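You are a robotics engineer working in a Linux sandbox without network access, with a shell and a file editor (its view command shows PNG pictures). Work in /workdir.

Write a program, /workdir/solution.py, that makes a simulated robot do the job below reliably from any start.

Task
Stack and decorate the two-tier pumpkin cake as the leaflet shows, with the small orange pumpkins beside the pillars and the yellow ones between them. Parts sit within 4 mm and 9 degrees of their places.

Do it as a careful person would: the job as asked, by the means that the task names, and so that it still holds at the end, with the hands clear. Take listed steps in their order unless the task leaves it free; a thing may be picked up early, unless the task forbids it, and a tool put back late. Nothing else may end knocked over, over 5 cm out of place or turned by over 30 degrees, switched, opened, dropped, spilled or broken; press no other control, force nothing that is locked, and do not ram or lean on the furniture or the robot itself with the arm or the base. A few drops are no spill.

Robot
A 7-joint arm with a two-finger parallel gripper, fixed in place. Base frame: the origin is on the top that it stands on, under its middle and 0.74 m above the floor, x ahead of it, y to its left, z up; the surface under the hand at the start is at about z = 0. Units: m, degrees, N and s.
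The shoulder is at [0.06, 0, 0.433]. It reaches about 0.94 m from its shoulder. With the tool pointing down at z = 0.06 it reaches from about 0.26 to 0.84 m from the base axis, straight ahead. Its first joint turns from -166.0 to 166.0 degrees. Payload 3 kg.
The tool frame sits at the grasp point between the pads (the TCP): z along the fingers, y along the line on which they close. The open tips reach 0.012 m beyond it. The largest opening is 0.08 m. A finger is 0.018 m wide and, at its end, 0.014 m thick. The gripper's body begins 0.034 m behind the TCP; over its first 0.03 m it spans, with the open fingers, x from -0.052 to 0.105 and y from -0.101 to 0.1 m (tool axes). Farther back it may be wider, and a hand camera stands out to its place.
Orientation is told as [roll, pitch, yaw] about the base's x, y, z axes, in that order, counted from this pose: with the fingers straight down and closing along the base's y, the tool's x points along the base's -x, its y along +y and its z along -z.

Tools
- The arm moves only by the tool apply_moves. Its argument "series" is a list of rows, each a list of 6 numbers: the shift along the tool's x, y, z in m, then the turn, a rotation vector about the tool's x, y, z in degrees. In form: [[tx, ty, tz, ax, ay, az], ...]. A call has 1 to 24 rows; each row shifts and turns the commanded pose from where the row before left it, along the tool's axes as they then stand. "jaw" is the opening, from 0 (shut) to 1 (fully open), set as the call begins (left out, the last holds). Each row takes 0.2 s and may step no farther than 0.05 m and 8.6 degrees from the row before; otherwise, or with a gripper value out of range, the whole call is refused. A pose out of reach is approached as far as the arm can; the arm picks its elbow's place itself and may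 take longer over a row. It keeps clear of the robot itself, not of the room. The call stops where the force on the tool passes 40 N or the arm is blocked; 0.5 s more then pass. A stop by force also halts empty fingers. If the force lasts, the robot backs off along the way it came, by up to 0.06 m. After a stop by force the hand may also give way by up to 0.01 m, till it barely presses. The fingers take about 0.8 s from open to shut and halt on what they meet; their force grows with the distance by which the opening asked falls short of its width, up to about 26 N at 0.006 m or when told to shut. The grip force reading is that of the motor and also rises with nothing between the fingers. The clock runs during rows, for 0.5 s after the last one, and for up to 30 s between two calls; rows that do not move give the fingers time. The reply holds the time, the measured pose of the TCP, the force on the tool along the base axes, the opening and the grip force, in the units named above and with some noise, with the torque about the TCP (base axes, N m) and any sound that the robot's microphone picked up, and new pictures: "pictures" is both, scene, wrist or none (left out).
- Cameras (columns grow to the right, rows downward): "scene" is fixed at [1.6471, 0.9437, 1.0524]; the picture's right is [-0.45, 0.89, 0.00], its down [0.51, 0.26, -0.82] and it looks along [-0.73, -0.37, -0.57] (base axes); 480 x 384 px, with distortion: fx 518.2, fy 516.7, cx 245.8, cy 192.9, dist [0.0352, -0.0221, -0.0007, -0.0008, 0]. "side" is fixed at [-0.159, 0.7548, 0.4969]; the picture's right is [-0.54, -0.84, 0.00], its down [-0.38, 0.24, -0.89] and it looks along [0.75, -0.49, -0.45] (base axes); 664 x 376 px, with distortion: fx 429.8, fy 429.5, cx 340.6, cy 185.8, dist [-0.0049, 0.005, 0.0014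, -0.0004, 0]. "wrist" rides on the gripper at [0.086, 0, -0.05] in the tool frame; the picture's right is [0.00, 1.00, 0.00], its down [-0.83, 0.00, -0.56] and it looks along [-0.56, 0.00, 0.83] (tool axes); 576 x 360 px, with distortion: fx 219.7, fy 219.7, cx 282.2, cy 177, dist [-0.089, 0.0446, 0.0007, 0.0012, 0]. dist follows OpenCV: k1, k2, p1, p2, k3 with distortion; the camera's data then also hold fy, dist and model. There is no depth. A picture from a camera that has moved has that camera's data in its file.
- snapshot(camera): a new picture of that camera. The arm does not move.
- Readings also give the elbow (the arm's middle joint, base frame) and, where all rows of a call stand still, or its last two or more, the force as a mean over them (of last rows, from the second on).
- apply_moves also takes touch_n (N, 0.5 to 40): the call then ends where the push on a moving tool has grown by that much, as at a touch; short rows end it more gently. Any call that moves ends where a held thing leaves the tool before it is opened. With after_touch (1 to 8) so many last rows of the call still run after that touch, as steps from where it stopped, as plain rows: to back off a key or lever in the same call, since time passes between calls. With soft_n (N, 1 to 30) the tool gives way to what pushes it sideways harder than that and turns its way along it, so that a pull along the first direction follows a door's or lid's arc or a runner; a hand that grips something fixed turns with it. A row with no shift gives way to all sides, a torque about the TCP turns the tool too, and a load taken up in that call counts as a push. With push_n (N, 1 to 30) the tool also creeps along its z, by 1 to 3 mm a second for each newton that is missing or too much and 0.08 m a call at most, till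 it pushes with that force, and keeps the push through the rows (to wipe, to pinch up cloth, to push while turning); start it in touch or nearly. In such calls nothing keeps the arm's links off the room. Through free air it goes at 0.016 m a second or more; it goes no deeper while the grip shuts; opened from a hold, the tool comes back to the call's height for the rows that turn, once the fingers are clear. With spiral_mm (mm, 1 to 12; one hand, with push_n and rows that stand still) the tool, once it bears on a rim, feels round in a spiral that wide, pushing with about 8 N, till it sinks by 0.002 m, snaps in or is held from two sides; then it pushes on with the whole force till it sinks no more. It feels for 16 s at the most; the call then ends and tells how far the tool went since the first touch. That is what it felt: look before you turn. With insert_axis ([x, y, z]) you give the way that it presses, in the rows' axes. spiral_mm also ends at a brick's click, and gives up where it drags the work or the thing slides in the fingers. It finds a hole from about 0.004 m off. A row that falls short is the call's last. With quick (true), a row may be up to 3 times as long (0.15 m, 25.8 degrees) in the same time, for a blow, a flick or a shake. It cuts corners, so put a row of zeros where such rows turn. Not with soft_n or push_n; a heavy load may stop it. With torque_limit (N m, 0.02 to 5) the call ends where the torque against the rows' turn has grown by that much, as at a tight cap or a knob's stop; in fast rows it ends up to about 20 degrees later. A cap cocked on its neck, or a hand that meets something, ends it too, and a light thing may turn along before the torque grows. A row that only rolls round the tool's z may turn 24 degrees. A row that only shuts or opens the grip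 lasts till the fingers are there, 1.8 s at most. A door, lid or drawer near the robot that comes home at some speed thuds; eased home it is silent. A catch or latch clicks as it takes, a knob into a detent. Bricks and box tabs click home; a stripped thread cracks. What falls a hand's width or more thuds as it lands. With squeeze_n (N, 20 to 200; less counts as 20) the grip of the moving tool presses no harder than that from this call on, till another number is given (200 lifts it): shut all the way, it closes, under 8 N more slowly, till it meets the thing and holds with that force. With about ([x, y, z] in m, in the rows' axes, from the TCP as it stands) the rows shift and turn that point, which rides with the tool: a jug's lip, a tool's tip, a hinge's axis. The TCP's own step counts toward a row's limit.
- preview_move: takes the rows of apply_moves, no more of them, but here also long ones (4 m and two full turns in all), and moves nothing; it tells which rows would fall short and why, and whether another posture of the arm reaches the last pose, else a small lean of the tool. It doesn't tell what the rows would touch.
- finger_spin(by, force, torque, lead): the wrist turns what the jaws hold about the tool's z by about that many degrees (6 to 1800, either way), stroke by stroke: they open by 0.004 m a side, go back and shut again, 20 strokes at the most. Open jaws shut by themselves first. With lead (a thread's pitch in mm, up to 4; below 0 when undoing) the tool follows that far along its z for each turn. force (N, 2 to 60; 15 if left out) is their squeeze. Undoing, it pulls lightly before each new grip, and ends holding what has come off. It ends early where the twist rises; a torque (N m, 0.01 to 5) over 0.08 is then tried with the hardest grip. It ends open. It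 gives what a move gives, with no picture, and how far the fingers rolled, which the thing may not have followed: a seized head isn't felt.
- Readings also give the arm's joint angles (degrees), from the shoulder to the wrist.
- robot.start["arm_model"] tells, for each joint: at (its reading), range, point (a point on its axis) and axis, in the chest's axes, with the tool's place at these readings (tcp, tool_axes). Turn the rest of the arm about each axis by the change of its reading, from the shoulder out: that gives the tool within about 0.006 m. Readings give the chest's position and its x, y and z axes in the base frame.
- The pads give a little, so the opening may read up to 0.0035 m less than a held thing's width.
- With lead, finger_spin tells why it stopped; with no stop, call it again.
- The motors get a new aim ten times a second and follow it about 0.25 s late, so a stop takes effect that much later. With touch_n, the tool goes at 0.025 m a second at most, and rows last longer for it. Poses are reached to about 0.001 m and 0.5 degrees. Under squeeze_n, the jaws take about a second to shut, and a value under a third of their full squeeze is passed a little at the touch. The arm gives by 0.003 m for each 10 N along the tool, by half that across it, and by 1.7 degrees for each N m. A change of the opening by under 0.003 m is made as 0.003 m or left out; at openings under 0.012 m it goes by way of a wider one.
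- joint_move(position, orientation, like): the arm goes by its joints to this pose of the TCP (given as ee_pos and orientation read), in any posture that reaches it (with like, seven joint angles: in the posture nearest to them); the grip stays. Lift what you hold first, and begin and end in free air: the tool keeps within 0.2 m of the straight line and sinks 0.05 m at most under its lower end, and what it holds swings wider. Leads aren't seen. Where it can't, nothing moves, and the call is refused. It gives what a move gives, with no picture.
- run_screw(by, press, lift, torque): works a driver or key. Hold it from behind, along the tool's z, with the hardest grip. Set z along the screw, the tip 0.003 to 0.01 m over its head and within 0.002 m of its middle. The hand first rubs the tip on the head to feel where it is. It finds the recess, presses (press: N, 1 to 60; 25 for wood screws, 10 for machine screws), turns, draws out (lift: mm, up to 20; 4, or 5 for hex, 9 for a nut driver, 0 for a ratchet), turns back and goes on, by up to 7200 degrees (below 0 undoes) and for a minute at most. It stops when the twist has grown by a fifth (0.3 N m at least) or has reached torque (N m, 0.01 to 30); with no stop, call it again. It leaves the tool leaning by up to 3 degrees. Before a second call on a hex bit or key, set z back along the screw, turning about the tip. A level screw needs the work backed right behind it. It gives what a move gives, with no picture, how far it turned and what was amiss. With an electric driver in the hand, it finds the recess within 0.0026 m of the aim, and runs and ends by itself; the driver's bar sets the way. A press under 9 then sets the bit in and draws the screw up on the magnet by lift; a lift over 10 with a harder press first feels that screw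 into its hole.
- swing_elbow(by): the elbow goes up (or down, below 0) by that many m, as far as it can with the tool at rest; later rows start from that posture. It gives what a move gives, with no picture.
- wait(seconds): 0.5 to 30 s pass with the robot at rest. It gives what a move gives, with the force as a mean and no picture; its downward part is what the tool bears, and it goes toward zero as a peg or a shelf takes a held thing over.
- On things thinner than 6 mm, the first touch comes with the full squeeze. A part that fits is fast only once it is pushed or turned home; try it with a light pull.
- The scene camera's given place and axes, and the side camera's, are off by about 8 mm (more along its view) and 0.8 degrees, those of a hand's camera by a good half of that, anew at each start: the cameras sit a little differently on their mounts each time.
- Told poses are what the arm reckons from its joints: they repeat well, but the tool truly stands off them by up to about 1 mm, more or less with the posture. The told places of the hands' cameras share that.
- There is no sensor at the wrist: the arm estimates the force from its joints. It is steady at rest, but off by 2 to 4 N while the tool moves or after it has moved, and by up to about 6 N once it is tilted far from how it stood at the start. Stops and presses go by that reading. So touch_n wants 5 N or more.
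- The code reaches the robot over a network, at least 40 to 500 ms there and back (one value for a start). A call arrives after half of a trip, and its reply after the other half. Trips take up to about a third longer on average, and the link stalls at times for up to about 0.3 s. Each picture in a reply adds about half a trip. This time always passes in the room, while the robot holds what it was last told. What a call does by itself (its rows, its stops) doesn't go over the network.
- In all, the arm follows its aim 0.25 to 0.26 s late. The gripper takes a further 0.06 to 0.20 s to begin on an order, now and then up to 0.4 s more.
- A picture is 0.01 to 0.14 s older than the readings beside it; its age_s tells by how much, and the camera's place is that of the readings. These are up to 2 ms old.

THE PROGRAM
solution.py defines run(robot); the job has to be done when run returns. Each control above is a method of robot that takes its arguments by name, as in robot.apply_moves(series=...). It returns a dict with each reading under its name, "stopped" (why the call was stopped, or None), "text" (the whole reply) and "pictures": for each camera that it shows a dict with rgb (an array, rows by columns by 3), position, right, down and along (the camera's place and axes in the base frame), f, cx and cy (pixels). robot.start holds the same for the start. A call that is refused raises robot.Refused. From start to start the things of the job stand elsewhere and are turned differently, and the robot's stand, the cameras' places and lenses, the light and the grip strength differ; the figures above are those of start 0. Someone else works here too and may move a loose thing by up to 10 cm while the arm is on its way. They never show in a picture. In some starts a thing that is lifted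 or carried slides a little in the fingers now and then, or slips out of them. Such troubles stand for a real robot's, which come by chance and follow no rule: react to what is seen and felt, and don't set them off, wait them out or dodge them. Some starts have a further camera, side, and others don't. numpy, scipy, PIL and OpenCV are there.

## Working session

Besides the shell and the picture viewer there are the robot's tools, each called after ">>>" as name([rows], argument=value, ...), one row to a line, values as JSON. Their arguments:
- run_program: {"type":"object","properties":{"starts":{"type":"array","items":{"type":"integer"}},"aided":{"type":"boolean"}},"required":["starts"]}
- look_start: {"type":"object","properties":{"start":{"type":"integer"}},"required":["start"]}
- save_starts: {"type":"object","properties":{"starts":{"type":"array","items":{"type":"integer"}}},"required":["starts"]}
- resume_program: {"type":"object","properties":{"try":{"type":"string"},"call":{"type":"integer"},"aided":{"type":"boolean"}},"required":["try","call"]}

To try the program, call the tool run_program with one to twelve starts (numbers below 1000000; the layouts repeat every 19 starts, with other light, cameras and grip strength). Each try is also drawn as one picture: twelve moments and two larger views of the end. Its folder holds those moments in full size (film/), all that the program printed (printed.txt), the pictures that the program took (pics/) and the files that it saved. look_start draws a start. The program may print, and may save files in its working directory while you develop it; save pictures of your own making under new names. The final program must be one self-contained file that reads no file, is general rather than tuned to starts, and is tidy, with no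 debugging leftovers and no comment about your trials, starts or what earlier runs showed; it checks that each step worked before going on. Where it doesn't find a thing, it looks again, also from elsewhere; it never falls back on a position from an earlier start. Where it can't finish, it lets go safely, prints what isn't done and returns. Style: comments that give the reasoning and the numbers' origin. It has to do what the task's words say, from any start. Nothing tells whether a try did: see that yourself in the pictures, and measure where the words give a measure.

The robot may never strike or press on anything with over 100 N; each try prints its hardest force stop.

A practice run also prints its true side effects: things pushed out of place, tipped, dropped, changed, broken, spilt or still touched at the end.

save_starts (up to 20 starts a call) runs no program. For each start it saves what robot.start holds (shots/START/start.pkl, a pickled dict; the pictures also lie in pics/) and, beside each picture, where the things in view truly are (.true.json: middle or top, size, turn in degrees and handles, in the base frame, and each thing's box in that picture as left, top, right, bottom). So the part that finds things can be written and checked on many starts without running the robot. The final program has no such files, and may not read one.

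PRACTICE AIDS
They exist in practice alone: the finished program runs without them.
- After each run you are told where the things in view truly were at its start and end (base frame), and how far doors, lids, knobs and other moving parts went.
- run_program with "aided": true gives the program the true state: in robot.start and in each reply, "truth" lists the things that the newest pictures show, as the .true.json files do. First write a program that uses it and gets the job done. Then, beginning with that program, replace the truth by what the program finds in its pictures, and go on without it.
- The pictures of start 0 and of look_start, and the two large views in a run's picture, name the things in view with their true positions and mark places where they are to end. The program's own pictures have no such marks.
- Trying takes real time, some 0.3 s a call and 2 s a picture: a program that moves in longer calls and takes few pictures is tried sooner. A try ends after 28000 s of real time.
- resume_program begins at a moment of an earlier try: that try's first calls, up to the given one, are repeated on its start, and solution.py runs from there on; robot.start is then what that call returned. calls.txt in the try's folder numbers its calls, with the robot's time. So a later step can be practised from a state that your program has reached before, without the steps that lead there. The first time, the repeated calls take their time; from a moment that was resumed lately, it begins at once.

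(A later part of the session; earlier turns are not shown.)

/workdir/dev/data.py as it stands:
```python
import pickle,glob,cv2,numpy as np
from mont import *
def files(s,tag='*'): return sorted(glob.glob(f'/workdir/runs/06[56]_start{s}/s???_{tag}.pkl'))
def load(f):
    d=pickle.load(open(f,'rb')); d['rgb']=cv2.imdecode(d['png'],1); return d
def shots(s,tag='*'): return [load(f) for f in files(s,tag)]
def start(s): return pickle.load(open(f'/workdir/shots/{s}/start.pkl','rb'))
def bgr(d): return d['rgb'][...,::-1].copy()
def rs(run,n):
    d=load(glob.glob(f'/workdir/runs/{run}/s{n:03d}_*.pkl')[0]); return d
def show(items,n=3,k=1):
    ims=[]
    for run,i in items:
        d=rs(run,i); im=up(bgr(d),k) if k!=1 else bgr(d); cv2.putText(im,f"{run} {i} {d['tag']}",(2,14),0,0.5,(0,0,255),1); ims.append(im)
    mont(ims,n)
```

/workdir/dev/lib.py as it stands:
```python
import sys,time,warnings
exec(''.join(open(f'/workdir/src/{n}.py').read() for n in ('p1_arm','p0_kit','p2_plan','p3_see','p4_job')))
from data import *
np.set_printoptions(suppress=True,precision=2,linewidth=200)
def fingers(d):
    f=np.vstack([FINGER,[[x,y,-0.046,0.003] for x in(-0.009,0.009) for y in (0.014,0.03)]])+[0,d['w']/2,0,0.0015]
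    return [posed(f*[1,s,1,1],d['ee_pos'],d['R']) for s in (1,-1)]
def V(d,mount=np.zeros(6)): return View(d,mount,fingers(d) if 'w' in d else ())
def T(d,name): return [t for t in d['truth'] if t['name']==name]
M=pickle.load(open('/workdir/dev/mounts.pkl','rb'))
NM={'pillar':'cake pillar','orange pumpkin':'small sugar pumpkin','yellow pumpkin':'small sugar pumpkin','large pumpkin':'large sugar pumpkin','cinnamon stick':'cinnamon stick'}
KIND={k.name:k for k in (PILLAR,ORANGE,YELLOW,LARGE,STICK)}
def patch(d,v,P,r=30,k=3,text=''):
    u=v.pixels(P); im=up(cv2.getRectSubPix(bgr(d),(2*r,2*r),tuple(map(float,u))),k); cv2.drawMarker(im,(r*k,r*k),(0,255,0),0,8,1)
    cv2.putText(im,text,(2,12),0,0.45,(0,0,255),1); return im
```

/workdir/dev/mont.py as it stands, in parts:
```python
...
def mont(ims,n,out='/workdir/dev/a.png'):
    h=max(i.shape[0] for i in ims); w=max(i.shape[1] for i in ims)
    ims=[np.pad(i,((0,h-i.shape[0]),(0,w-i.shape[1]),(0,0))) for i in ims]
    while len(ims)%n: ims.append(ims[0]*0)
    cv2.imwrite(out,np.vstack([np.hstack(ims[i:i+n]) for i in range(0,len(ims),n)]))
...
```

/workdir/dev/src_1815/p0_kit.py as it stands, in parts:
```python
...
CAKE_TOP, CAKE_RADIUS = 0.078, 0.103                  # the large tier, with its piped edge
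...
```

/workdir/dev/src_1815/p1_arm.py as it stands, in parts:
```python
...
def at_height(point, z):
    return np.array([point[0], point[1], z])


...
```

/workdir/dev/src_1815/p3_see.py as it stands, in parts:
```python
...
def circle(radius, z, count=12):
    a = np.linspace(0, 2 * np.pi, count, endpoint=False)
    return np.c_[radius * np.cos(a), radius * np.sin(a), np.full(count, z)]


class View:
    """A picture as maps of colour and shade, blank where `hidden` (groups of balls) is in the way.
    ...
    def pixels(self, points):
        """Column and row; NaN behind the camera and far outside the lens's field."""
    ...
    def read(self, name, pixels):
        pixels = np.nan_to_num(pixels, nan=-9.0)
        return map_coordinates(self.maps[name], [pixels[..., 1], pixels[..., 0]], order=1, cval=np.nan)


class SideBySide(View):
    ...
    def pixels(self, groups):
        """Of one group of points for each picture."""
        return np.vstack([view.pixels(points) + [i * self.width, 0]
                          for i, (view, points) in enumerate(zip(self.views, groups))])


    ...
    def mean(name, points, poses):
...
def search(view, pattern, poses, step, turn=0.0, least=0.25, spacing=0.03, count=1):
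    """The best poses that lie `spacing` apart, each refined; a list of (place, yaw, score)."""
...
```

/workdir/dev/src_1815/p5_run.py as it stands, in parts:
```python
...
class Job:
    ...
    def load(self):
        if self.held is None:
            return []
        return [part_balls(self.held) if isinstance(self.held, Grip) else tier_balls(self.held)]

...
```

View /workdir/dev/a.png

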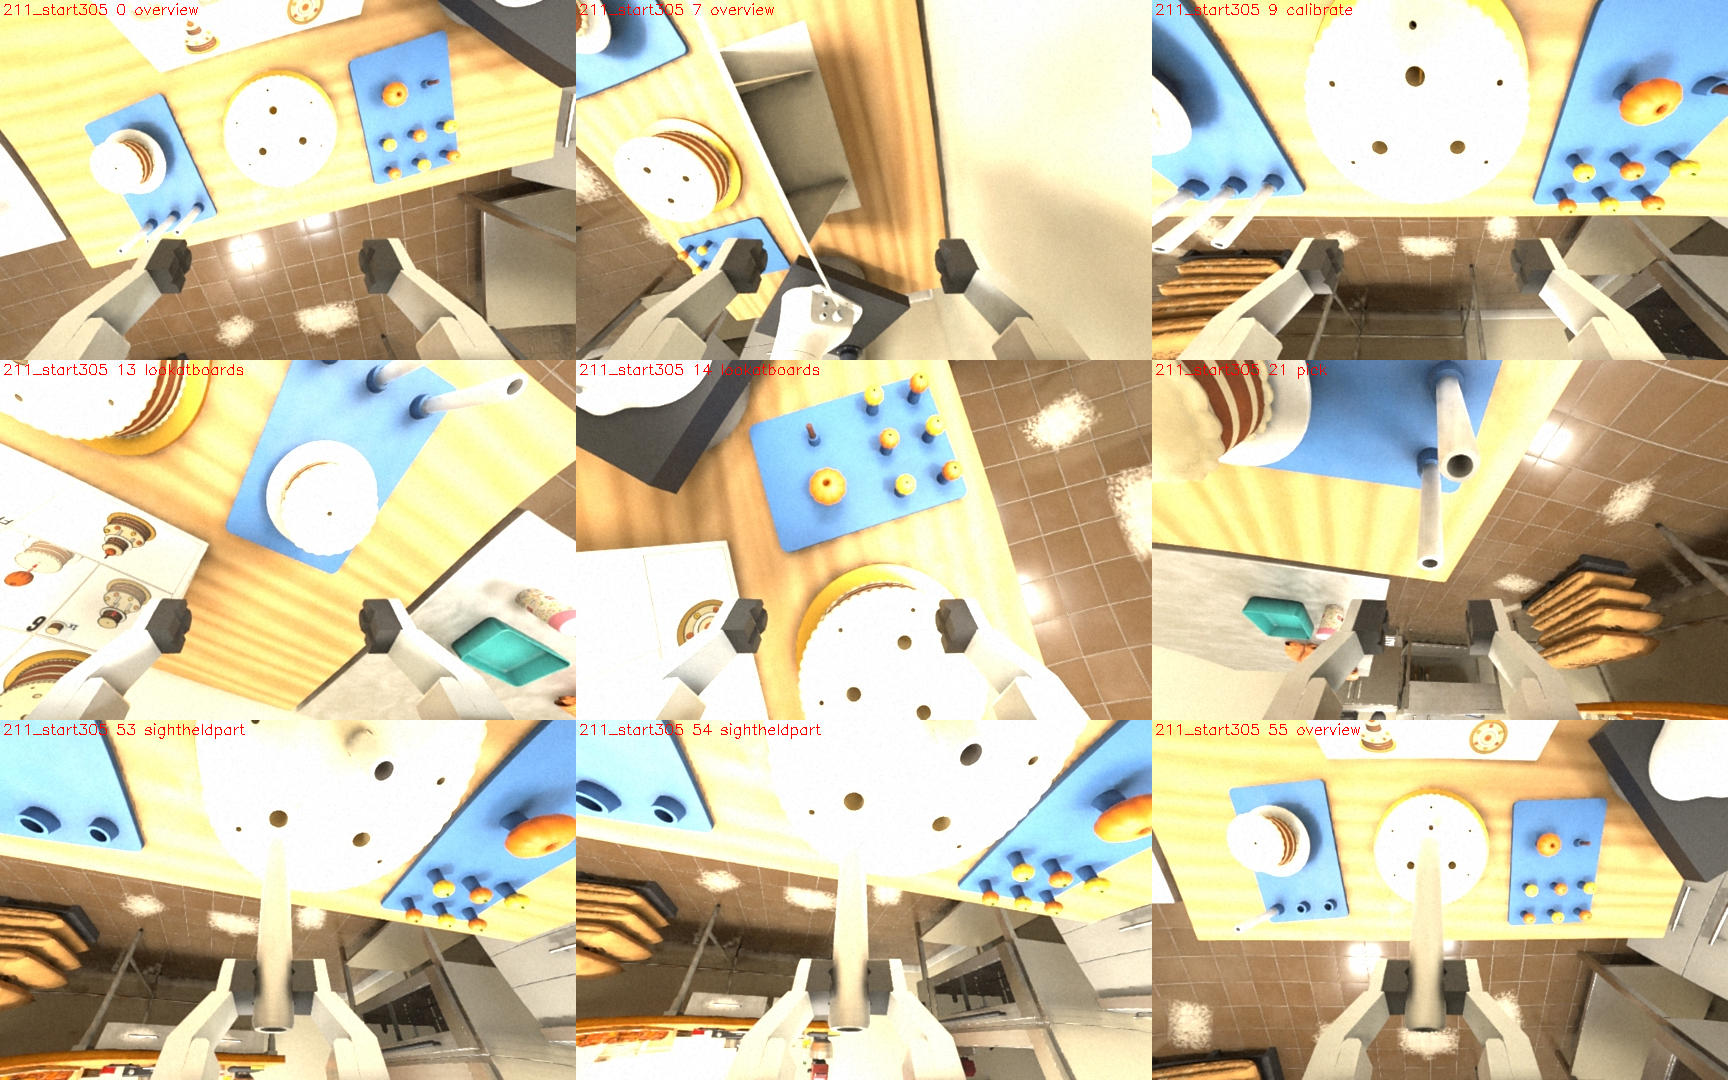

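```bash
cd /workdir/dev; cat > t2.py <<'E'
exec(open('lib.py').read())
import re
seen={}
for f in sorted(glob.glob('../runs/*_start*/s000_overview.pkl')):
    s=int(re.search(r'start(\d+)',f).group(1)); seen[s]=f
rows=[]
for s,f in seen.items():
    d=load(f); c=T(d,'large cake tier') if d.get('truth') else None
    if not c: continue
    v=View(d); m=at_height(c[0]['centre'],0)
    col=lambda P:np.array([np.nanmedian(v.read(k,v.pixels(P))) for k in 'RGB'])-2
    rows.append((s,col(m+circle(0.15,0,36)),col(m+circle(0.065,CAKE_TOP,36)),d['rgb'].mean(),(d['rgb'].max(2)>=250).mean(),f.split('/')[2]))
rows.sort(key=lambda r:r[1][1])
print(len(rows))
for r in rows[:6]+rows[len(rows)//2-1:len(rows)//2+1]+rows[-16:]:
    w,i=r[1],r[2]; print(r[0],r[0]%19,w.astype(int),'%.2f'%((w[0]-w[2])/(w[0]+w[2])),i.astype(int),'%.2f'%((i[0]-i[2])/(i[0]+i[2])),int(r[3]),'%.2f'%r[4],r[5][:3])
W=np.array([(r[1][0]-r[1][2])/(r[1][0]+r[1][2]) for r in rows]); I=np.array([(r[2][0]-r[2][2])/(r[2][0]+r[2][2]) for r in rows])
print(np.percentile(W,[0,2,10,50,90,100]),np.percentile(I,[0,10,50,90,98,100]))
E
python t2.py; cat ../runs/211_start305/pics/*001*.json | head -50 | tr -d ' \n' | cut -c1-700
```

```text
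107
213 4 [150 113  77] 0.32 [215 193 158] 0.15 100 0.00 196
300 15 [151 117  80] 0.30 [207 191 160] 0.13 90 0.00 211
207 17 [153 121  85] 0.28 [212 202 168] 0.12 115 0.00 188
267 1 [168 125  80] 0.36 [227 204 158] 0.18 99 0.00 206
215 6 [159 126  84] 0.31 [219 207 167] 0.13 96 0.00 196
19 0 [156 127  92] 0.26 [215 204 175] 0.10 93 0.00 156
6 6 [193 150 103] 0.30 [253 243 204] 0.11 120 0.04 203
270 4 [191 151 103] 0.30 [241 234 201] 0.09 114 0.00 209
271 5 [205 164 117] 0.27 [254 254 228] 0.05 130 0.09 209
225 16 [217 164 107] 0.34 [254 254 217] 0.08 132 0.10 198
250 3 [223 164 103] 0.37 [254 253 213] 0.09 126 0.09 204
8 8 [210 168 113] 0.30 [253 254 228] 0.05 134 0.07 203
10 10 [213 169 114] 0.30 [254 254 227] 0.06 132 0.09 203
244 16 [222 172 115] 0.32 [254 254 229] 0.05 132 0.10 202
12 12 [227 172 114] 0.33 [254 254 222] 0.07 134 0.12 187
3 3 [214 172 118] 0.29 [254 254 229] 0.05 130 0.10 203
1 1 [224 174 118] 0.31 [254 254 231] 0.05 135 0.11 183
229 1 [228 175 116] 0.32 [254 254 234] 0.04 133 0.11 201
219 10 [234 181 124] 0.31 [254 254 244] 0.02 139 0.14 198
279 13 [234 182 125] 0.30 [254 254 254] 0.00 149 0.20 209
275 9 [238 182 124] 0.31 [254 254 242] 0.02 141 0.15 209
5 5 [240 183 121] 0.33 [254 254 242] 0.02 142 0.19 203
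23 4 [240 188 126] 0.31 [254 254 245] 0.02 148 0.15 165
305 1 [254 253 179] 0.17 [254 254 254] 0.00 184 0.52 211
[0.17 0.25 0.27 0.31 0.35 0.41] [0.   0.05 0.1  0.15 0.17 0.18]cat: '../runs/211_start305/pics/*001*.json': No such file or directory
```

>>> save_starts(starts=[1000,1001,1002,1003,1004,1005,1006,1007,1008,1009,1010,1011,1012,1013,1014,1015,1016,1017,1018,1019])

```text
shots/1000: start.pkl, pics/000_scene.true.json, pics/000_wrist.true.json, pics/000_side.true.json
shots/1001: start.pkl, pics/000_scene.true.json, pics/000_wrist.true.json, pics/000_side.true.json
shots/1002: start.pkl, pics/000_scene.true.json, pics/000_wrist.true.json, pics/000_side.true.json
shots/1003: start.pkl, pics/000_scene.true.json, pics/000_wrist.true.json, pics/000_side.true.json
shots/1004: start.pkl, pics/000_scene.true.json, pics/000_wrist.true.json, pics/000_side.true.json
shots/1005: start.pkl, pics/000_scene.true.json, pics/000_wrist.true.json, pics/000_side.true.json
shots/1006: start.pkl, pics/000_scene.true.json, pics/000_wrist.true.json, pics/000_side.true.json
shots/1007: start.pkl, pics/000_scene.true.json, pics/000_wrist.true.json, pics/000_side.true.json
shots/1008: start.pkl, pics/000_scene.true.json, pics/000_wrist.true.json, pics/000_side.true.json
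shots/1009: start.pkl, pics/000_scene.true.json, pics/000_wrist.true.json, pics/000_side.true.json
shots/1010: start.pkl, pics/000_scene.true.json, pics/000_wrist.true.json, pics/000_side.true.json
shots/1011: start.pkl, pics/000_scene.true.json, pics/000_wrist.true.json, pics/000_side.true.json
shots/1012: start.pkl, pics/000_scene.true.json, pics/000_wrist.true.json, pics/000_side.true.json
shots/1013: start.pkl, pics/000_scene.true.json, pics/000_wrist.true.json, pics/000_side.true.json
shots/1014: start.pkl, pics/000_scene.true.json, pics/000_wrist.true.json, pics/000_side.true.json
shots/1015: start.pkl, pics/000_scene.true.json, pics/000_wrist.true.json, pics/000_side.true.json
shots/1016: start.pkl, pics/000_scene.true.json, pics/000_wrist.true.json, pics/000_side.true.json
shots/1017: start.pkl, pics/000_scene.true.json, pics/000_wrist.true.json, pics/000_side.true.json
shots/1018: start.pkl, pics/000_scene.true.json, pics/000_wrist.true.json, pics/000_side.true.json
shots/1019: start.pkl, pics/000_scene.true.json, pics/000_wrist.true.json, pics/000_side.true.json
```

>>> save_starts(starts=[1020,1021,1022,1023,1024,1025,1026,1027,1028,1029,1030,1031,1032,1033,1034,1035,1036,1037,1038,1039])

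```text
shots/1020: start.pkl, pics/000_scene.true.json, pics/000_wrist.true.json, pics/000_side.true.json
shots/1021: start.pkl, pics/000_scene.true.json, pics/000_wrist.true.json, pics/000_side.true.json
shots/1022: start.pkl, pics/000_scene.true.json, pics/000_wrist.true.json, pics/000_side.true.json
shots/1023: start.pkl, pics/000_scene.true.json, pics/000_wrist.true.json, pics/000_side.true.json
shots/1024: start.pkl, pics/000_scene.true.json, pics/000_wrist.true.json, pics/000_side.true.json
shots/1025: start.pkl, pics/000_scene.true.json, pics/000_wrist.true.json, pics/000_side.true.json
shots/1026: start.pkl, pics/000_scene.true.json, pics/000_wrist.true.json, pics/000_side.true.json
shots/1027: start.pkl, pics/000_scene.true.json, pics/000_wrist.true.json, pics/000_side.true.json
shots/1028: start.pkl, pics/000_scene.true.json, pics/000_wrist.true.json, pics/000_side.true.json
shots/1029: start.pkl, pics/000_scene.true.json, pics/000_wrist.true.json, pics/000_side.true.json
shots/1030: start.pkl, pics/000_scene.true.json, pics/000_wrist.true.json, pics/000_side.true.json
shots/1031: start.pkl, pics/000_scene.true.json, pics/000_wrist.true.json, pics/000_side.true.json
shots/1032: start.pkl, pics/000_scene.true.json, pics/000_wrist.true.json, pics/000_side.true.json
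shots/1033: start.pkl, pics/000_scene.true.json, pics/000_wrist.true.json, pics/000_side.true.json
shots/1034: start.pkl, pics/000_scene.true.json, pics/000_wrist.true.json, pics/000_side.true.json
shots/1035: start.pkl, pics/000_scene.true.json, pics/000_wrist.true.json, pics/000_side.true.json
shots/1036: start.pkl, pics/000_scene.true.json, pics/000_wrist.true.json, pics/000_side.true.json
shots/1037: start.pkl, pics/000_scene.true.json, pics/000_wrist.true.json, pics/000_side.true.json
shots/1038: start.pkl, pics/000_scene.true.json, pics/000_wrist.true.json, pics/000_side.true.json
shots/1039: start.pkl, pics/000_scene.true.json, pics/000_wrist.true.json, pics/000_side.true.json
```

>>> save_starts(starts=[1040,1041,1042,1043,1044,1045,1046,1047,1048,1049,1050,1051,1052,1053,1054,1055,1056,1057,1058,305])

```text
shots/1040: start.pkl, pics/000_scene.true.json, pics/000_wrist.true.json, pics/000_side.true.json
shots/1041: start.pkl, pics/000_scene.true.json, pics/000_wrist.true.json, pics/000_side.true.json
shots/1042: start.pkl, pics/000_scene.true.json, pics/000_wrist.true.json, pics/000_side.true.json
shots/1043: start.pkl, pics/000_scene.true.json, pics/000_wrist.true.json, pics/000_side.true.json
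shots/1044: start.pkl, pics/000_scene.true.json, pics/000_wrist.true.json, pics/000_side.true.json
shots/1045: start.pkl, pics/000_scene.true.json, pics/000_wrist.true.json, pics/000_side.true.json
shots/1046: start.pkl, pics/000_scene.true.json, pics/000_wrist.true.json, pics/000_side.true.json
shots/1047: start.pkl, pics/000_scene.true.json, pics/000_wrist.true.json, pics/000_side.true.json
shots/1048: start.pkl, pics/000_scene.true.json, pics/000_wrist.true.json, pics/000_side.true.json
shots/1049: start.pkl, pics/000_scene.true.json, pics/000_wrist.true.json, pics/000_side.true.json
shots/1050: start.pkl, pics/000_scene.true.json, pics/000_wrist.true.json, pics/000_side.true.json
shots/1051: start.pkl, pics/000_scene.true.json, pics/000_wrist.true.json, pics/000_side.true.json
shots/1052: start.pkl, pics/000_scene.true.json, pics/000_wrist.true.json, pics/000_side.true.json
shots/1053: start.pkl, pics/000_scene.true.json, pics/000_wrist.true.json, pics/000_side.true.json
start 1054: the simulator could not run this start; take another
shots/1055: start.pkl, pics/000_scene.true.json, pics/000_wrist.true.json, pics/000_side.true.json
shots/1056: start.pkl, pics/000_scene.true.json, pics/000_wrist.true.json, pics/000_side.true.json
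shots/1057: start.pkl, pics/000_scene.true.json, pics/000_wrist.true.json, pics/000_side.true.json
shots/1058: start.pkl, pics/000_scene.true.json, pics/000_wrist.true.json, pics/000_side.true.json
shots/305: start.pkl, pics/000_scene.true.json, pics/000_wrist.true.json, pics/000_side.true.json
```

```bash
cd /workdir/dev; cat > t3.py <<'E'
import pickle,glob,numpy as np
rows=[]
for f in glob.glob('../shots/*/start.pkl'):
    s=int(f.split('/')[2]); p=pickle.load(open(f,'rb'))['pictures']
    w=p['wrist']['rgb']; c=p['scene']['rgb']
    rows.append((w.mean(),s,s%19,(w.max(2)>=250).mean(),w.mean((0,1)),c.mean()))
rows.sort(); print(len(rows))
for r in rows[:5]+rows[-8:]: print(int(r[0]),r[1],r[2],'%.2f'%r[3],r[4].astype(int),int(r[5]))
rows.sort(key=lambda r:r[5]); print([(r[1],int(r[5])) for r in rows[:4]+rows[-6:]])
print(np.percentile([r[0] for r in rows],[10,25,50,75,90]))
print({k:v for k,v in p['wrist'].items() if k!='rgb'})
E
python t3.py
```

```text
98
91 1017 10 0.00 [102  92  79] 132
102 9 9 0.04 [122 103  83] 135
103 1010 3 0.00 [122 103  85] 110
104 1027 1 0.02 [125 106  82] 118
105 108 13 0.00 [126 105  83] 104
146 1037 11 0.13 [174 147 119] 130
147 1029 3 0.23 [174 150 116] 113
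147 2 2 0.09 [171 152 119] 126
147 1004 16 0.23 [167 149 126] 156
148 121 7 0.11 [171 151 122] 132
148 1039 13 0.24 [183 148 113] 129
150 1043 17 0.11 [165 152 133] 148
175 305 1 0.44 [194 181 150] 139
[(1012, 104), (108, 104), (1020, 107), (109, 109), (1034, 144), (117, 145), (1043, 148), (15, 150), (1053, 152), (1004, 156)]
[112.17630337 119.60877178 126.19453205 135.3197563  144.13559189]
{'position': array([0.3649, 0.2952, 0.3643]), 'right': array([-0.0015,  1.    ,  0.0016]), 'down': array([8.257e-01, 3.000e-04, 5.641e-01]), 'along': array([ 0.5641,  0.0022, -0.8257]), 'f': 219.7, 'cx': 282.2, 'cy': 177.0, 'fy': 219.7, 'dist': array([-0.089 ,  0.0446,  0.0007,  0.0012,  0.    ]), 'model': 'radial', 'age_s': 0.048}
```

```bash
cd /workdir; sed -n 86,125p runs/210_start300/calls.txt | tr '\n' ';'; ls runs/210_start300/pics | grep png | tr '\n' ' ' | sed 's/_wrist.png//g'; cat runs/210_start300/pics/$(ls runs/210_start300/pics | grep json | sed -n 16p) | tr -d ' \n' | cut -c1-500
```

```text
86 133.8 s apply_moves;87 134.6 s apply_moves;88 136.1 s apply_moves;89 139.9 s joint_move;90 140.7 s apply_moves;91 141.9 s apply_moves;92 143.2 s apply_moves;93 144.8 s apply_moves;94 146.0 s apply_moves;95 147.2 s apply_moves;96 148.1 s joint_move;97 150.0 s apply_moves;98 151.1 s joint_move;99 151.8 s apply_moves;100 155.2 s joint_move;101 156.0 s apply_moves;102 159.8 s joint_move;103 160.6 s apply_moves;104 163.5 s joint_move;105 164.3 s apply_moves;106 168.5 s joint_move;107 169.3 s apply_moves;108 171.7 s joint_move;109 172.5 s apply_moves;110 178.6 s joint_move;111 179.3 s apply_moves;112 185.7 s joint_move;113 186.4 s apply_moves;114 190.2 s joint_move;115 191.0 s apply_moves;116 192.7 s joint_move;117 193.5 s apply_moves;118 196.4 s joint_move;119 197.2 s apply_moves;120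 200.9 s joint_move;121 201.7 s apply_moves;122 204.9 s joint_move;123 205.7 s apply_moves;124 209.4 s joint_move;125 210.3 s apply_moves;000_scene.png 000_side.png 000 002 005 008 010 013 015 018 022 036 061 065 085 107 111 121 123 126 128 131 133 136 138 141 143 145 148 150 152 155 158 160 163 165 167 170 172 174 178 181 183 186 188 190 192 195 197 199 201 204 206 208 210 213 216 219 222 224 226 228 230 233 235 {"position":[0.5071,0.1599,0.2036],"right":[-0.6421,-0.7666,0.0014],"down":[-0.5016,0.4214,0.7556],"along":[-0.5798,0.4844,-0.6551],"f":219.7,"cx":282.2,"cy":177.0,"fy":219.7,"dist":[-0.089,0.0446,0.0007,0.0012,0],"model":"radial","age_s":0.027}
```

```bash
cd /workdir/dev; cat > t1.py <<'E'
from mont import *
import cv2
ims=[cv2.imread(f'../runs/210_start300/pics/{n}_wrist.png') for n in ('107','111','121','123','126','128')]
mont(ims,3)
E
python t1.py; cat ../src/p0_kit.py; grep -n "def pick_ways" -A32 ../src/p4_job.py
```

```text
# ----------------------------------------------------------------------------------- the kit

BOARD_TOP = 0.012
CAKE_TOP, CAKE_RADIUS = 0.078, 0.103                  # the large tier, with its piped edge
GOLD_TOP, GOLD_RADIUS = 0.004, 0.122                  # the card under it
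PILLAR_RING, PUMPKIN_RING = 0.045, 0.081              # the circles that its holes lie on
PILLAR_HOLE, PICK_HOLE, PILLAR_MOUTH, STICK_HOLE = 0.0082, 0.0029, 0.005, 0.0045    # radii
PILLAR_TOP = 0.127
PEDESTAL_TOP, PEDESTAL_RADIUS = 0.052, 0.03
PLATE_RADIUS, PLATE_THICKNESS = 0.068, 0.004          # the small tier's plate, with three pegs 12 mm long
TIER_RADIUS, TIER_HEIGHT = 0.047, 0.054               # the small tier, from the plate's underside
TIER_TOP = PILLAR_TOP + TIER_HEIGHT
SPONGE_HEIGHTS = (0.013, 0.024, 0.026, 0.028, 0.030, 0.042, 0.044)
CREAM_EDGES = ((0.016, 1), (0.0214, -1), (0.0333, 1), (0.0387, -1))     # height; +1: the cream is above
TIER_BOARD = ((-0.115, -0.1), (0.185, 0.1))           # corners, from the pedestal, x toward the pillars
LEAFLET_SIZE, LEAFLET_LEAN, LEAFLET_TOP = np.array([0.42, 0.308]), 30.5, 0.27    # the tallest thing
# Behind the leaflet's lower edge: the front and the underside of a wall shelf, and the wall.
SHELF, WALL = (0.18, 0.68), (0.33, 0.0)

# A part that stands upright in a holder and goes upright into a hole. foot, top, holder (its rim)
# and grip (the TCP) are heights while it is in the holder; `sunk` is how deep it goes into its hole.
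# The grip is deep, with pad to spare if the part slides in it. Leans: pillars stand at the edge of
# the reach, so the fingers point outward; for pumpkins the hand leans away from the pillars and the
# camera looks down on the hole; the stick stands close under the robot's plate and is taken almost
# from the side, with the pads' front half (`short`).
Kind = namedtuple('Kind', 'name radius foot top holder grip short sunk opening leans')
PILLAR = Kind('pillar', 0.008, 0.012, 0.127, 0.027, 0.113, 0.0, 0.066, 0.036, (15, 25, 35))
ORANGE = Kind('orange pumpkin', 0.0125, 0.014, 0.058, 0.034, 0.046, 0.0, 0.020, 0.040, (-15, -22))
YELLOW = ORANGE._replace(name='yellow pumpkin')
LARGE = Kind('large pumpkin', 0.022, 0.014, 0.068, 0.034, 0.052, 0.0, 0.020, 0.060, (-15, -25, -35))
STICK = Kind('cinnamon stick', 0.004, 0.012, 0.052, 0.027, 0.041, 0.004, 0.014, 0.020, (-40, -48, -55, -62))
RODS = (PILLAR, STICK)              # alike at both ends
HOLES = {PILLAR: PILLAR_HOLE, ORANGE: PICK_HOLE, YELLOW: PICK_HOLE, LARGE: PICK_HOLE, STICK: STICK_HOLE}
ON_PICK, ON_FLANK, ON_STEM = 66, 90, 136        # the tilts at which a fallen pumpkin comes to rest

# A hole in the large tier: the part that it takes, its circle and its azimuth from a pillar's hole.
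Place = namedtuple('Place', 'kind ring angle')
PLACES = [Place(kind, ring, angle + offset)
          for kind, ring, offset in ((PILLAR, PILLAR_RING, 0), (ORANGE, PUMPKIN_RING, 0), (YELLOW, PUMPKIN_RING, 60))
          for angle in (0, 120, 240)]
TOPPINGS = [Place(LARGE, 0, 0), Place(STICK, 0, 0)]     # on the small tier, one in the other

Pose = namedtuple('Pose', 'middle yaw')


def seated_top(kind, height):
    """The height of a part's top when it stands in a hole whose rim is at `height`."""
    return height - kind.sunk + kind.top - kind.foot


class Disc(Pose):
    """The large tier; yaw is the azimuth of a pillar's hole."""

    def hole(self, place):
        return at_height(self.middle + place.ring * heading(self.yaw + place.angle), CAKE_TOP)

123:def pick_ways(kind, spot):
124-    """Out of its holder."""
125-    for (rank, lean), yaw in itertools.product(enumerate(kind.leans), range(0, 360, 15 if kind is not STICK else 6)):
126-        R = leaning(yaw, lean)
127-        grasp = at_height(spot, kind.grip) - kind.short * R[:, 2]
128-        grip = Grip(kind, R.T @ (at_height(spot, kind.foot) - grasp), R.T @ UP, kind.opening)
129-        sight = sight_balls(R.T @ (at_height(spot, kind.top) - grasp) + [0, 0, 0.06])
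130-        leave = 0.05 if kind in RODS else 0.016     # a pumpkin is kept low, in case it slips
131-        yield taking(grip, grasp, R, kind.holder - kind.foot + 0.002, 0.1 * rank, sight, leave)
132-
133-
134-def lean_of(axis):
135-    """The hand's lean at which a part with that axis (tool axes) stands upright."""
136-    return np.degrees(np.arctan2(-axis[0], -axis[2]))
137-
138-
139-LAYING_LEANS = (-45, 25)    # beyond these the camera, or the box opposite it, meets the ground before the fingers
140-
141-
142-def awkwardness(grip):
143-    """The cost of holding a fallen part that way.
144-
145-    At the cake the hand can lean by 60 degrees and list by 10. Held otherwise, a pumpkin has to be
146-    laid down again, if possible on its pick, as only from there it can be taken well.
147-    """
148-    lean = lean_of(grip.axis)
149-    if grip.kind in RODS or abs(lean) < 61 and abs(grip.axis[1]) < 0.18:
150-        return abs(lean + 15) / 30 + 4 * (abs(lean) > 85)        # a level hand seldom finds room at the cake
151-    tilt = tilt_of(leaning(0, np.clip(lean, *LAYING_LEANS)) @ grip.axis)
152-    return 5 + np.clip((tilt - ON_PICK) / 8, 0, 3) + 3 * grip.axis[1] ** 2
153-
154-
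155-def fallen_holds(kind, tip, axis):
```

View /workdir/dev/a.png

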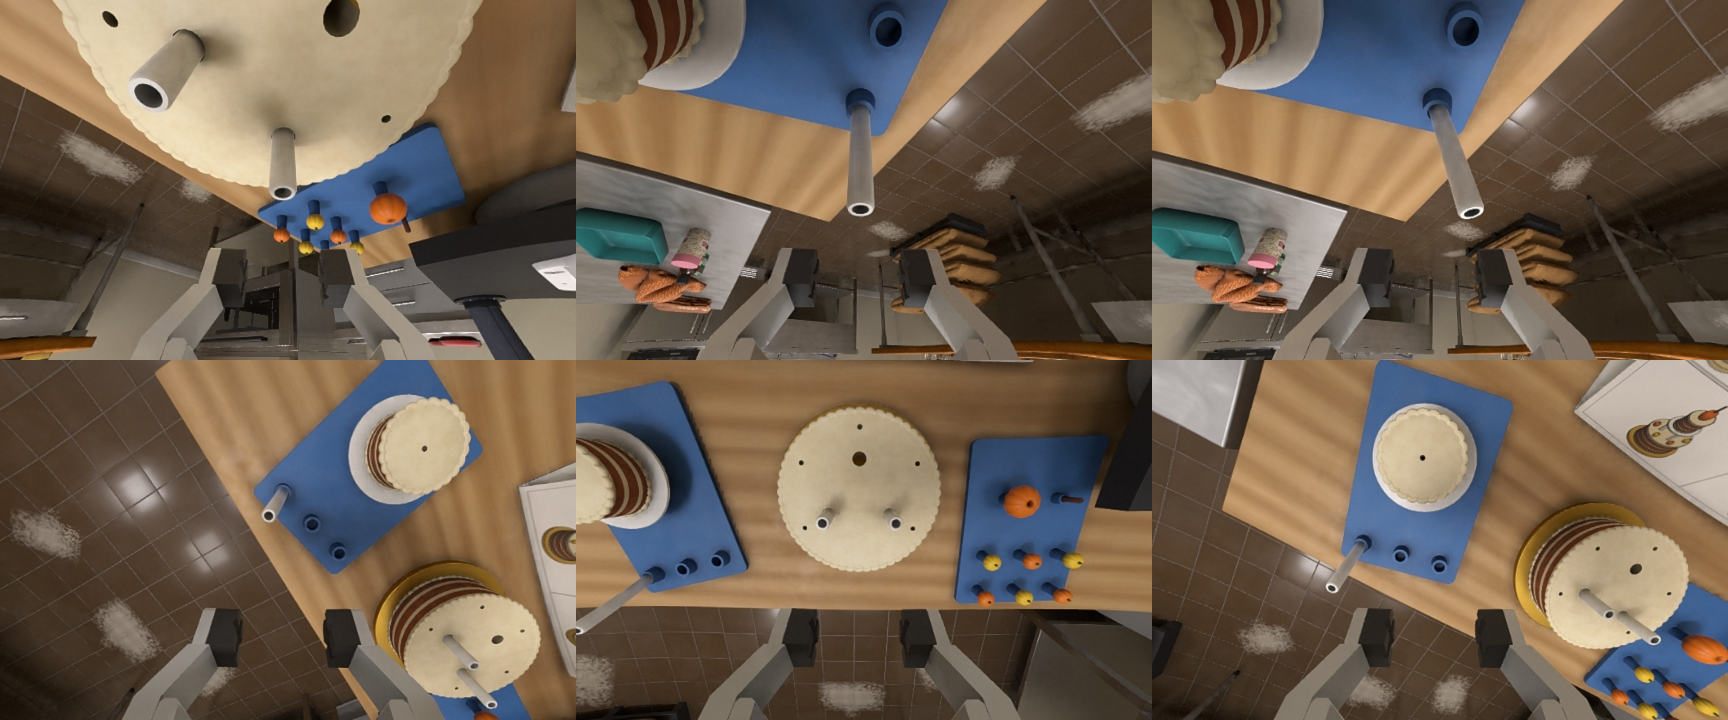

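```bash
cd /workdir; sed -n 330,450p src/p3_see.py; sed -n 1,122p src/p4_job.py
```

```text
        if not edges:
            return 0.0
        falls = steepness(view, None, view.pixels(edges[0]), edges[1], 1.0)[1]
        return np.tanh(np.nan_to_num(falls).max(axis=1) / 2).mean()

    return sorted(guesses, key=lambda guess: -sum(clarity(view, *guess) for view in views))[:count]


PartFit = namedtuple('PartFit', 'tip axis share')


def fit_part(views, kind, guess, side, pivot, spreads):
    """A part in any pose and before any ground, by its outlines; `share` is 0 if they aren't there.

    The guess (lower end, axis) may be off by two pixels, and by `spreads`: across, toward `side`,
    along its axis, and turned (rad) about the first two at `pivot` over its lower end.
    """
    tip, frame = guess[0], part_frame(guess[1], side)
    centre, edges = tip + pivot * frame[2], [part_edges(view, kind, tip, frame) for view in views]
    if not all(edges):
        return PartFit(*guess[:2], 0.0)
    both, normals = SideBySide(views), np.vstack([normals for _, normals in edges])

    def moved(points, x):
        return centre + x[:3] @ frame + Rotation.from_rotvec(x[3:] @ frame[:2]).apply(points - centre)

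    x, share = fit_edges(both, None, lambda x: (both.pixels([moved(points, x) for points, _ in edges]), normals),
                         spreads, 3.0)
    end, ahead = moved(np.array([tip, tip + frame[2]]), np.zeros(5) if x is None else x)
    return PartFit(end, ahead - end, share)


def first_edge(view, steps, rows, least):
    """The step at which the colour first changes sharply, by the share `least` from one row of points to the next."""
    pixels = view.pixels(np.array(rows))
    changes = [gaussian_filter1d(np.log(view.read(name, pixels)), 3, axis=0, order=1) for name in 'RGB']
    steep = np.median(np.linalg.norm(changes, axis=0), axis=1) / 3 ** 0.5
    return next((step for step, here, beyond in zip(steps, steep, steep[1:]) if here > max(least, beyond)), 0.0)


def pillar_ends(view, p, R, tip, axis):
    """A held pillar's tip and axis (tool axes), given those with which it was taken.

    Its shaft is smooth, so the first edges across it are its ends: the top tells the slide, the tip
    the pitch. The limits are a third over what the shading alone comes to. The tip can be too faint
    against the icing, so an edge beyond it is only believed after a slide.
    """
    toward = unit(np.cross(np.cross(axis, (view.origin - p) @ R), axis))
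    arc = np.array([np.cos(a) * toward + np.sin(a) * np.cross(axis, toward) for a in np.linspace(-0.45, 0.45, 5)])
    (tip_radius, _), _, (top_radius, length) = part_pieces(PILLAR)[0]
    slides, pitches = np.arange(0.032, -0.004, -0.0001), np.arange(-14, 14, 0.1)
    slide = first_edge(view, slides, [p + (tip + (length - s) * axis + top_radius * arc) @ R.T for s in slides], 0.011)
    slid = slide > 0.002
    tip = tip - slid * slide * axis
    pitch = first_edge(view, pitches, [p + (tip + tip_radius * arc) @ (R @ turned('y', a)).T for a in pitches], 0.004)
    turn = turned('y', pitch if slid or pitch < 2 else 0.0)
    return turn @ tip, turn @ axis


def fit_held(view, kind, p, R, tip, axis):
    """A part in the hand at (p, R), which took it with that tip and axis (tool axes); None if it isn't made out.

    Slid and pitched along the line of sight it looks much the same, so a change has to earn its
    place: by a tenth more of the outline for each 15 mm that the tip would have moved.
    """
    def refined(guess):
        return fit_part([view], kind, guess, R[:, 1], -tip @ axis, [0.001, 0.0007, 0.002, 0.01, 0.04])

    if kind is PILLAR:
        end, direction = pillar_ends(view, p, R, tip, axis)
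        return refined((p + R @ end, R @ direction))
    slides = np.arange(-0.002, kind.top - kind.grip + 0.012, 0.001)
    pitches = np.degrees(0.003 / (kind.top - kind.foot)) * np.arange(-4, 5)
    guesses = [(p + R @ turned('y', pitch) @ (tip - slide * axis), R @ turned('y', pitch) @ axis)
               for slide, pitch in itertools.product(slides, pitches)]
    fits = map(refined, [(p + R @ tip, R @ axis)] + clearest([view], kind, guesses, 3))
    best = max(fits, key=lambda fit: fit.share - np.linalg.norm(fit.tip - p - R @ tip) / 0.15)
    return best if best.share > 0.6 else None


def rod_pattern(kind, z):
    """Lying along x. Nothing here is as rich in blue as a pillar, or as poor in it as the stick."""
    half = (kind.top - kind.foot) / 2
    spine = np.array([[x * (half - 0.005), 0, z] for x in np.linspace(-1, 1, 8)])
    pairs = [(piece, piece + [0, s * (kind.radius + 0.004), 0]) for piece in np.split(spine, 4) for s in (-1, 1)]
    pairs += [(spine[:1], spine[:1] - [0.013, 0, 0]), (spine[-1:], spine[-1:] + [0.013, 0, 0])]
    if kind is PILLAR:
        return [Term('pale', spine)] + [Term('B', on, off, 25.0) for on, off in pairs]
    return [Term('red', spine)] + [Term('B', off, on, 25.0) for on, off in pairs]


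def find_lying(view, kind, near, reach, ground):
    """Where such a part seems to lie on that height: a list of (middle, yaw)."""
    z = ground + kind.radius
    if kind in RODS:
        pattern, step, turn = rod_pattern(kind, z), 0.001 + kind.radius / 2, 0.3 / (kind.top - kind.foot) * 2
    else:
        pattern, step, turn = pumpkin_pattern(kind, z, quarters=4), 0.004, 0.0
    poses = grid(near, reach, step, np.arange(0, 180, turn or 180))
    found = search(view, pattern, poses, step, turn, least=0.9, spacing=0.02, count=12)
    return [(at_height(p, z), yaw) for p, yaw, _ in found if pumpkin_kind(view, kind, at_height(p, z)) is kind]


def fit_lying(kind, views, middles, yaws):
    """The pose of a fallen part from what `find_lying` gave in views from several sides; None if it isn't one."""
    rays = [np.eye(3) - np.outer(*[unit(p - view.origin)] * 2) for view, p in zip(views, middles)]
    middle = np.linalg.solve(sum(rays), sum(ray @ view.origin for ray, view in zip(rays, views)))
    if kind in RODS:
        pivot, tilts = (kind.top - kind.foot) / 2, range(74, 107, 4)
    else:
        pivot, yaws, tilts = belly(kind)[0] - kind.foot, range(0, 360, 10), (20, 45, ON_PICK, ON_FLANK, ON_STEM, 175)
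    axes = [turned('yz', [tilt, yaw]) @ UP for tilt in tilts for yaw in yaws]
    best, least = None, 0.6
    for guess in clearest(views, kind, [(middle - pivot * axis, axis) for axis in axes], 5):
        for _ in range(2):      # the outlines of the first fit are nearer to the true ones
            guess = fit_part(views, kind, guess, np.cross(UP, guess[1]), pivot, [0.003] * 3 + [0.15] * 2)
        if guess.share > least:
            best, least = guess, guess.share
    return best




# ------------------------------------------------------------------- ways of doing each thing

CAMERA = np.array([0.087, 0.0, -0.05])                                      # in the tool's axes
CAMERA_AXES = np.array([[0, 1, 0], [-0.83, 0, -0.56], [-0.56, 0, 0.83]]).T  # right, down, along
GAZE = 23       # from the fingers to the middle of the picture's part above them

# A held part's lower end and its axis, in the tool's axes, and the opening that it was taken with.
Grip = namedtuple('Grip', 'kind tip axis opening by_stem', defaults=(False,))


def part_balls(grip):
    kind = grip.kind
    if kind in RODS:
        stations = [(h, kind.radius) for h in np.linspace(kind.radius, kind.top - kind.foot - kind.radius, 12)]
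    else:
        stations = [(0.002, 0.002), (0.01, 0.002), ((kind.holder + kind.top) / 2 - kind.foot, kind.radius)]
    return np.array([[*(grip.tip + h * grip.axis), r] for h, r in stations])


def finger_balls(opening):
    """Each finger with its mount, a little enlarged: what has to be left out of a picture."""
    finger = np.vstack([FINGER, [[x, y, -0.046, 0.003] for x in (-0.009, 0.009) for y in (0.014, 0.03)]])
    finger = finger + [0, opening / 2, 0, 0.0015]
    return [finger, finger * [1, -1, 1, 1]]


def sight_balls(target, camera=CAMERA, first=0.02):
    """Points on the line from `target` to the camera, which must not be hidden."""
    way = camera - target
    lengths = np.arange(first, np.linalg.norm(way), 0.01)
    return np.c_[target + lengths[:, None] * unit(way), np.zeros(len(lengths))]


def way_out(R):
    """Straight up; backward along the fingers where they lie nearly level under something."""
    return UP if R[2, 2] < -0.8 else -R[:, 2]


class Table:
    """Where the things are, as last seen."""

    def __init__(self):
        self.cake = self.leaflet = None
        self.board = None       # the tier board: its pedestal, and the azimuth of the pillars' end
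        self.tier = None        # the small tier's middle while it stands on the pedestal
        self.patches = []       # the two blue boards, as points
        self.waiting = []       # (kind, place) of the parts in their holders
        self.holders = []       # (kind, place) of the emptied holders
        self.filled = set()     # the PLACES that are done
        self.stacked = []       # (radius, top) of the small tier and of what stands on it

    def hole(self, place):
        if place.ring:
            return self.cake.hole(place)
        return at_height(self.cake.middle, self.stacked[(LARGE, STICK).index(place.kind)][1])

    def drums(self):
        """The cake so far."""
        drums = [(*self.cake.middle[:2], CAKE_RADIUS, 0, CAKE_TOP)]
        drums += [(*self.hole(p)[:2], p.kind.radius, 0, seated_top(p.kind, CAKE_TOP)) for p in self.filled if p.ring]
        if self.stacked:
            drums.append((*self.cake.middle[:2], PLATE_RADIUS, 0, PILLAR_TOP + PLATE_THICKNESS))
        return drums + [(*self.cake.middle[:2], radius, 0, top) for radius, top in self.stacked]

    def card(self):
        return (*self.cake.middle[:2], GOLD_RADIUS, 0, GOLD_TOP)

    def top(self, hole):
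        """What that hole is in."""
        return Obstacles([drum for drum in self.drums() if drum[4] == hole[2]])

    def has_room(self, kind, middle):
        """Whether such a part can lie there, and not half in the table, the gold card or a known thing."""
        return self.obstacles(floor=0.0, more=[self.card()]).gap(np.array([[*middle, kind.radius / 2]])) > 0

    def obstacles(self, skip=None, sink=None, floor=BOARD_TOP, more=()):
        """`skip`: a spot whose things are left out. `sink`: the height of a top that a part goes into."""
        drums = [*more] + [(*p[:2], kind.radius, 0, kind.top) for kind, p in self.waiting]
        drums += [(*p[:2], 0.012 if kind is PILLAR else 0.009, 0, kind.holder) for kind, p in self.holders]
        if self.board:
            drums.append((*self.board.middle[:2], PEDESTAL_RADIUS, 0, PEDESTAL_TOP))
        if self.tier is not None:
            drums += [(*self.tier[:2], PLATE_RADIUS, 0, PEDESTAL_TOP + PLATE_THICKNESS),
                      (*self.tier[:2], TIER_RADIUS, 0, PEDESTAL_TOP + TIER_HEIGHT)]
        drums = [d for d in drums if skip is None or apart(d, skip) > 0.02]
        if self.cake:
            drums += [(*d[:4], d[4] - 0.03 * (d[4] == sink)) for d in self.drums()]
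        if not self.leaflet:
            return Obstacles(drums, floor=LEAFLET_TOP)
        foot, level = self.leaflet.middle, turned('z', self.leaflet.yaw)
        axes, half = level @ turned('y', LEAFLET_LEAN), np.array([0.03, *LEAFLET_SIZE / 2])
        room = [(foot + level @ [behind + 1, 0, z + 1], level, np.ones(3)) for behind, z in (SHELF, WALL)]
        return Obstacles(drums, [(foot + axes @ (half * [1, 0, 1]), axes, half)], floor, room)


def view_ways(points, distance, slants, balls, earlier=(), toward=None):
    """Poses that show the points above the fingers, looking at one of the `slants` from straight down.

    Those from nearer or farther away are for where the hand has no room.
    """
    for (rank, slant), yaw, farther in itertools.product(enumerate(slants), range(0, 360, 15), (0, 0.3, -0.3, 0.6)):
        R = leaning(yaw, slant - GAZE)
        camera = points.mean(axis=0) - distance * (1 + farther) * leaning(yaw, slant)[:, 2]
        right, down, ahead = ((points - camera) @ R @ CAMERA_AXES).T
        outside = (np.abs(right) > 1.15 * ahead) | (down < -0.75 * ahead) | (down > 0.27 * ahead)
        again = sum(np.linalg.norm(camera - c) < 0.3 * distance for c in earlier)
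        astray = 0.0 if toward is None else abs(wrap(yaw - toward)) / 60
        cost = 3 * outside.mean() + 0.1 * rank + again + astray + 12 * abs(farther)
        yield Way(cost, [(camera - R @ CAMERA, R)], [balls])


def taking(grip, grasp, R, rise, cost, sight=(), leave=0.05):
    """Look from 6 cm back, slide in along the fingers, lift by `rise`, and go on by `leave`."""
    spread, holding = hand_balls(grip.opening), np.vstack([hand_balls(2 * grip.kind.radius), part_balls(grip)])
    lifted = grasp + rise * UP
    poses = [grasp - 0.06 * R[:, 2], grasp - 0.025 * R[:, 2], grasp, lifted, lifted + leave * way_out(R)]
    arriving = np.vstack([spread, spread - [0, 0, 0.012, 0]])       # else a holder fits between two poses
    return Way(cost, [(p, R) for p in poses], [np.vstack([spread, *sight]), spread, arriving, holding, holding], grip)
```

```bash
cd /workdir; sed -n 155,250p src/p4_job.py
```

```text
def fallen_holds(kind, tip, axis):
    """(point to take it at, its tip and axis once it is held, the hand's azimuth, the width to span, cost).

    At best the jaws close across its axis. Where there is no room for that, a pumpkin is taken
    askew, and a rod nearer to its middle, where the closing pads (18 mm wide) also turn it into line.
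    """
    length, reach = kind.top - kind.foot, kind.grip - kind.foot
    if kind not in RODS:
        for skew in range(-80, 81, 10):
            yield tip + reach * axis, tip, axis, azimuth_of(axis) + skew, 2 * kind.radius, abs(skew) / 40
        return
    for (tip, axis), lower, skew in itertools.product(
            [(tip, axis), (tip + length * axis, -axis)], length * np.array([0, 0.18, 0.36]), range(-45, 46, 15)):
        point, aligned = tip + (reach - lower) * axis, turned('z', skew) @ axis
        width = 2 * kind.radius / np.cos(np.radians(skew)) + 0.018 * np.tan(np.radians(abs(skew)))
        cost = lower / 0.01 + abs(skew) / 5
        yield point, point - (reach - lower) * aligned, aligned, azimuth_of(aligned), width, cost


def fallen_ways(kind, tip, axis):
    """The tips pass its middle by 2 mm at least. In line with a rod, the lower corners of leaning tips will do."""
    for (point, held_tip, held_axis, yaw, width, cost), turn, lean, spare in itertools.product(
            fallen_holds(kind, tip, axis), (0, 180), range(-42, 43, 6), (0.016, 0.01, 0.006)):
        R, in_line = leaning(yaw + turn, lean), kind in RODS and abs(held_axis @ axis) > 0.99
        shortest = 0.01 + 0.009 * abs(np.tan(np.radians(lean))) * in_line
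        for short in [*np.arange(0, shortest - 0.0005, 0.003), shortest]:
            grasp = point - short * R[:, 2]
            grip = Grip(kind, R.T @ (held_tip - grasp), R.T @ held_axis, width + spare)
            if (part_balls(grip) @ [0, 0, 1, -1]).min() > -0.033:       # clear of the gripper's body
                yield taking(grip, grasp, R, 0.02, cost + awkwardness(grip) + short / 0.004 - spare / 0.006)


def laying_ways(grip, patches, found_at):
    """Pairs of ways: to lay the held part elsewhere on a board, and to take it from its top end again."""
    kind, spots = grip.kind, np.vstack(patches)
    inside = [p for p in spots if (np.linalg.norm(spots - p, axis=1) < 0.05).sum() > 14 and apart(p, found_at) > 0.04]
    part, hand = part_balls(grip), hand_balls(grip.opening)

    def depth(balls, lean):
        return (balls[:, 3] - balls[:, :3] @ leaning(0, lean)[2]).max()

    def upset(lean, resting):
        """Degrees off a resting tilt, and mm that it drops as the hand meets the board first."""
        drop = max(0.0, depth(hand, lean) - depth(part, lean))
        off = abs(tilt_of(leaning(0, lean) @ grip.axis) - resting)
        return max(off, 3 * off - 30) + 2000 * drop + abs(lean) / 5 + 50 * (resting == ON_STEM)

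    choices = itertools.product(range(*LAYING_LEANS), (ON_FLANK,) if kind in RODS else (ON_PICK, ON_STEM))
    lean, resting = min(choices, key=lambda choice: upset(*choice))
    for spot, yaw in itertools.product(inside, range(0, 360, 20)):
        R = leaning(yaw, lean)
        grasp = at_height(spot, BOARD_TOP + 0.002 + max(depth(part, lean), depth(hand, lean)))
        lying = at_height(grasp + R @ (grip.tip + (kind.grip - kind.foot) * grip.axis), BOARD_TOP + kind.radius + 0.006)
        again = leaning(azimuth_of(R @ grip.axis), -36 if resting == ON_STEM else -18)
        yield (taking(grip, grasp, R, 0.01, 0.0),
               Way(0.0, [(lying - back * again[:, 2], again) for back in (0.06, 0)], [hand] * 2))


def upright(grip, yaw):
    """The tool's axes with which the held part stands upright."""
    R = leaning(yaw, lean_of(grip.axis))
    return Rotation.align_vectors([UP], [R @ grip.axis])[0].as_matrix() @ R


# A hole catches a tip from 2 mm off; a ring of tries that far apart covers 4 mm.
NEAR_MISSES = np.array([np.zeros(3)] + [0.0025 * heading(angle) for angle in (0, 180, 60, 240, 120, 300)])


def sinking(grip, over, R, top):
    """How deep the part is pushed in from the pose `over`. The fit is loose, so it settles the rest by itself.

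    The hand stays 2.5 mm off the drum `top`, and the part 3.5 mm off the bottom of its hole.
    """
    return min(grip.kind.sunk - 0.0035, top.gap(posed(hand_balls(grip.kind.opening), over, R)) - 0.0025)


def set_ways(grip, hole, top):
    """Look from a little way out, come over the hole, sink the part by half at least, open."""
    kind = grip.kind
    holding, spread = np.vstack([hand_balls(2 * kind.radius), part_balls(grip)]), hand_balls(kind.opening - 0.004)
    for yaw in range(0, 360, 10):
        R = upright(grip, yaw)
        over = hole - R @ grip.tip
        depth = sinking(grip, over, R, top)
        look = over + 0.008 * UP + (0.03 * UP if kind is PILLAR else -0.05 * R[:, 2])   # the part mustn't hide the hole
        poses = [look, over + 0.008 * UP, over - depth * UP]
        balls = [np.vstack([holding, sight_balls(R.T @ (hole - look))]), holding, spread]
        if depth > kind.sunk / 2:
            yield Way(1 - depth / kind.sunk, [(p, R) for p in poses], balls, yaw)


# The small tier is wider than the jaws open and its plate is too thin to carry it in a pinch, so it
# is taken as a sandwich: one finger under the plate, the other on the icing. The hand is 0.2 m tall
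# this way round and can only get under the plate pitched by 29 degrees; the lower finger then tips
# the tier on its pedestal. Each stage is (distance of the lower pad's heel from the pedestal's axis,
# its height, the hand's pitch). The tip stops 3 mm short of the pedestal, and the last stage is such
```

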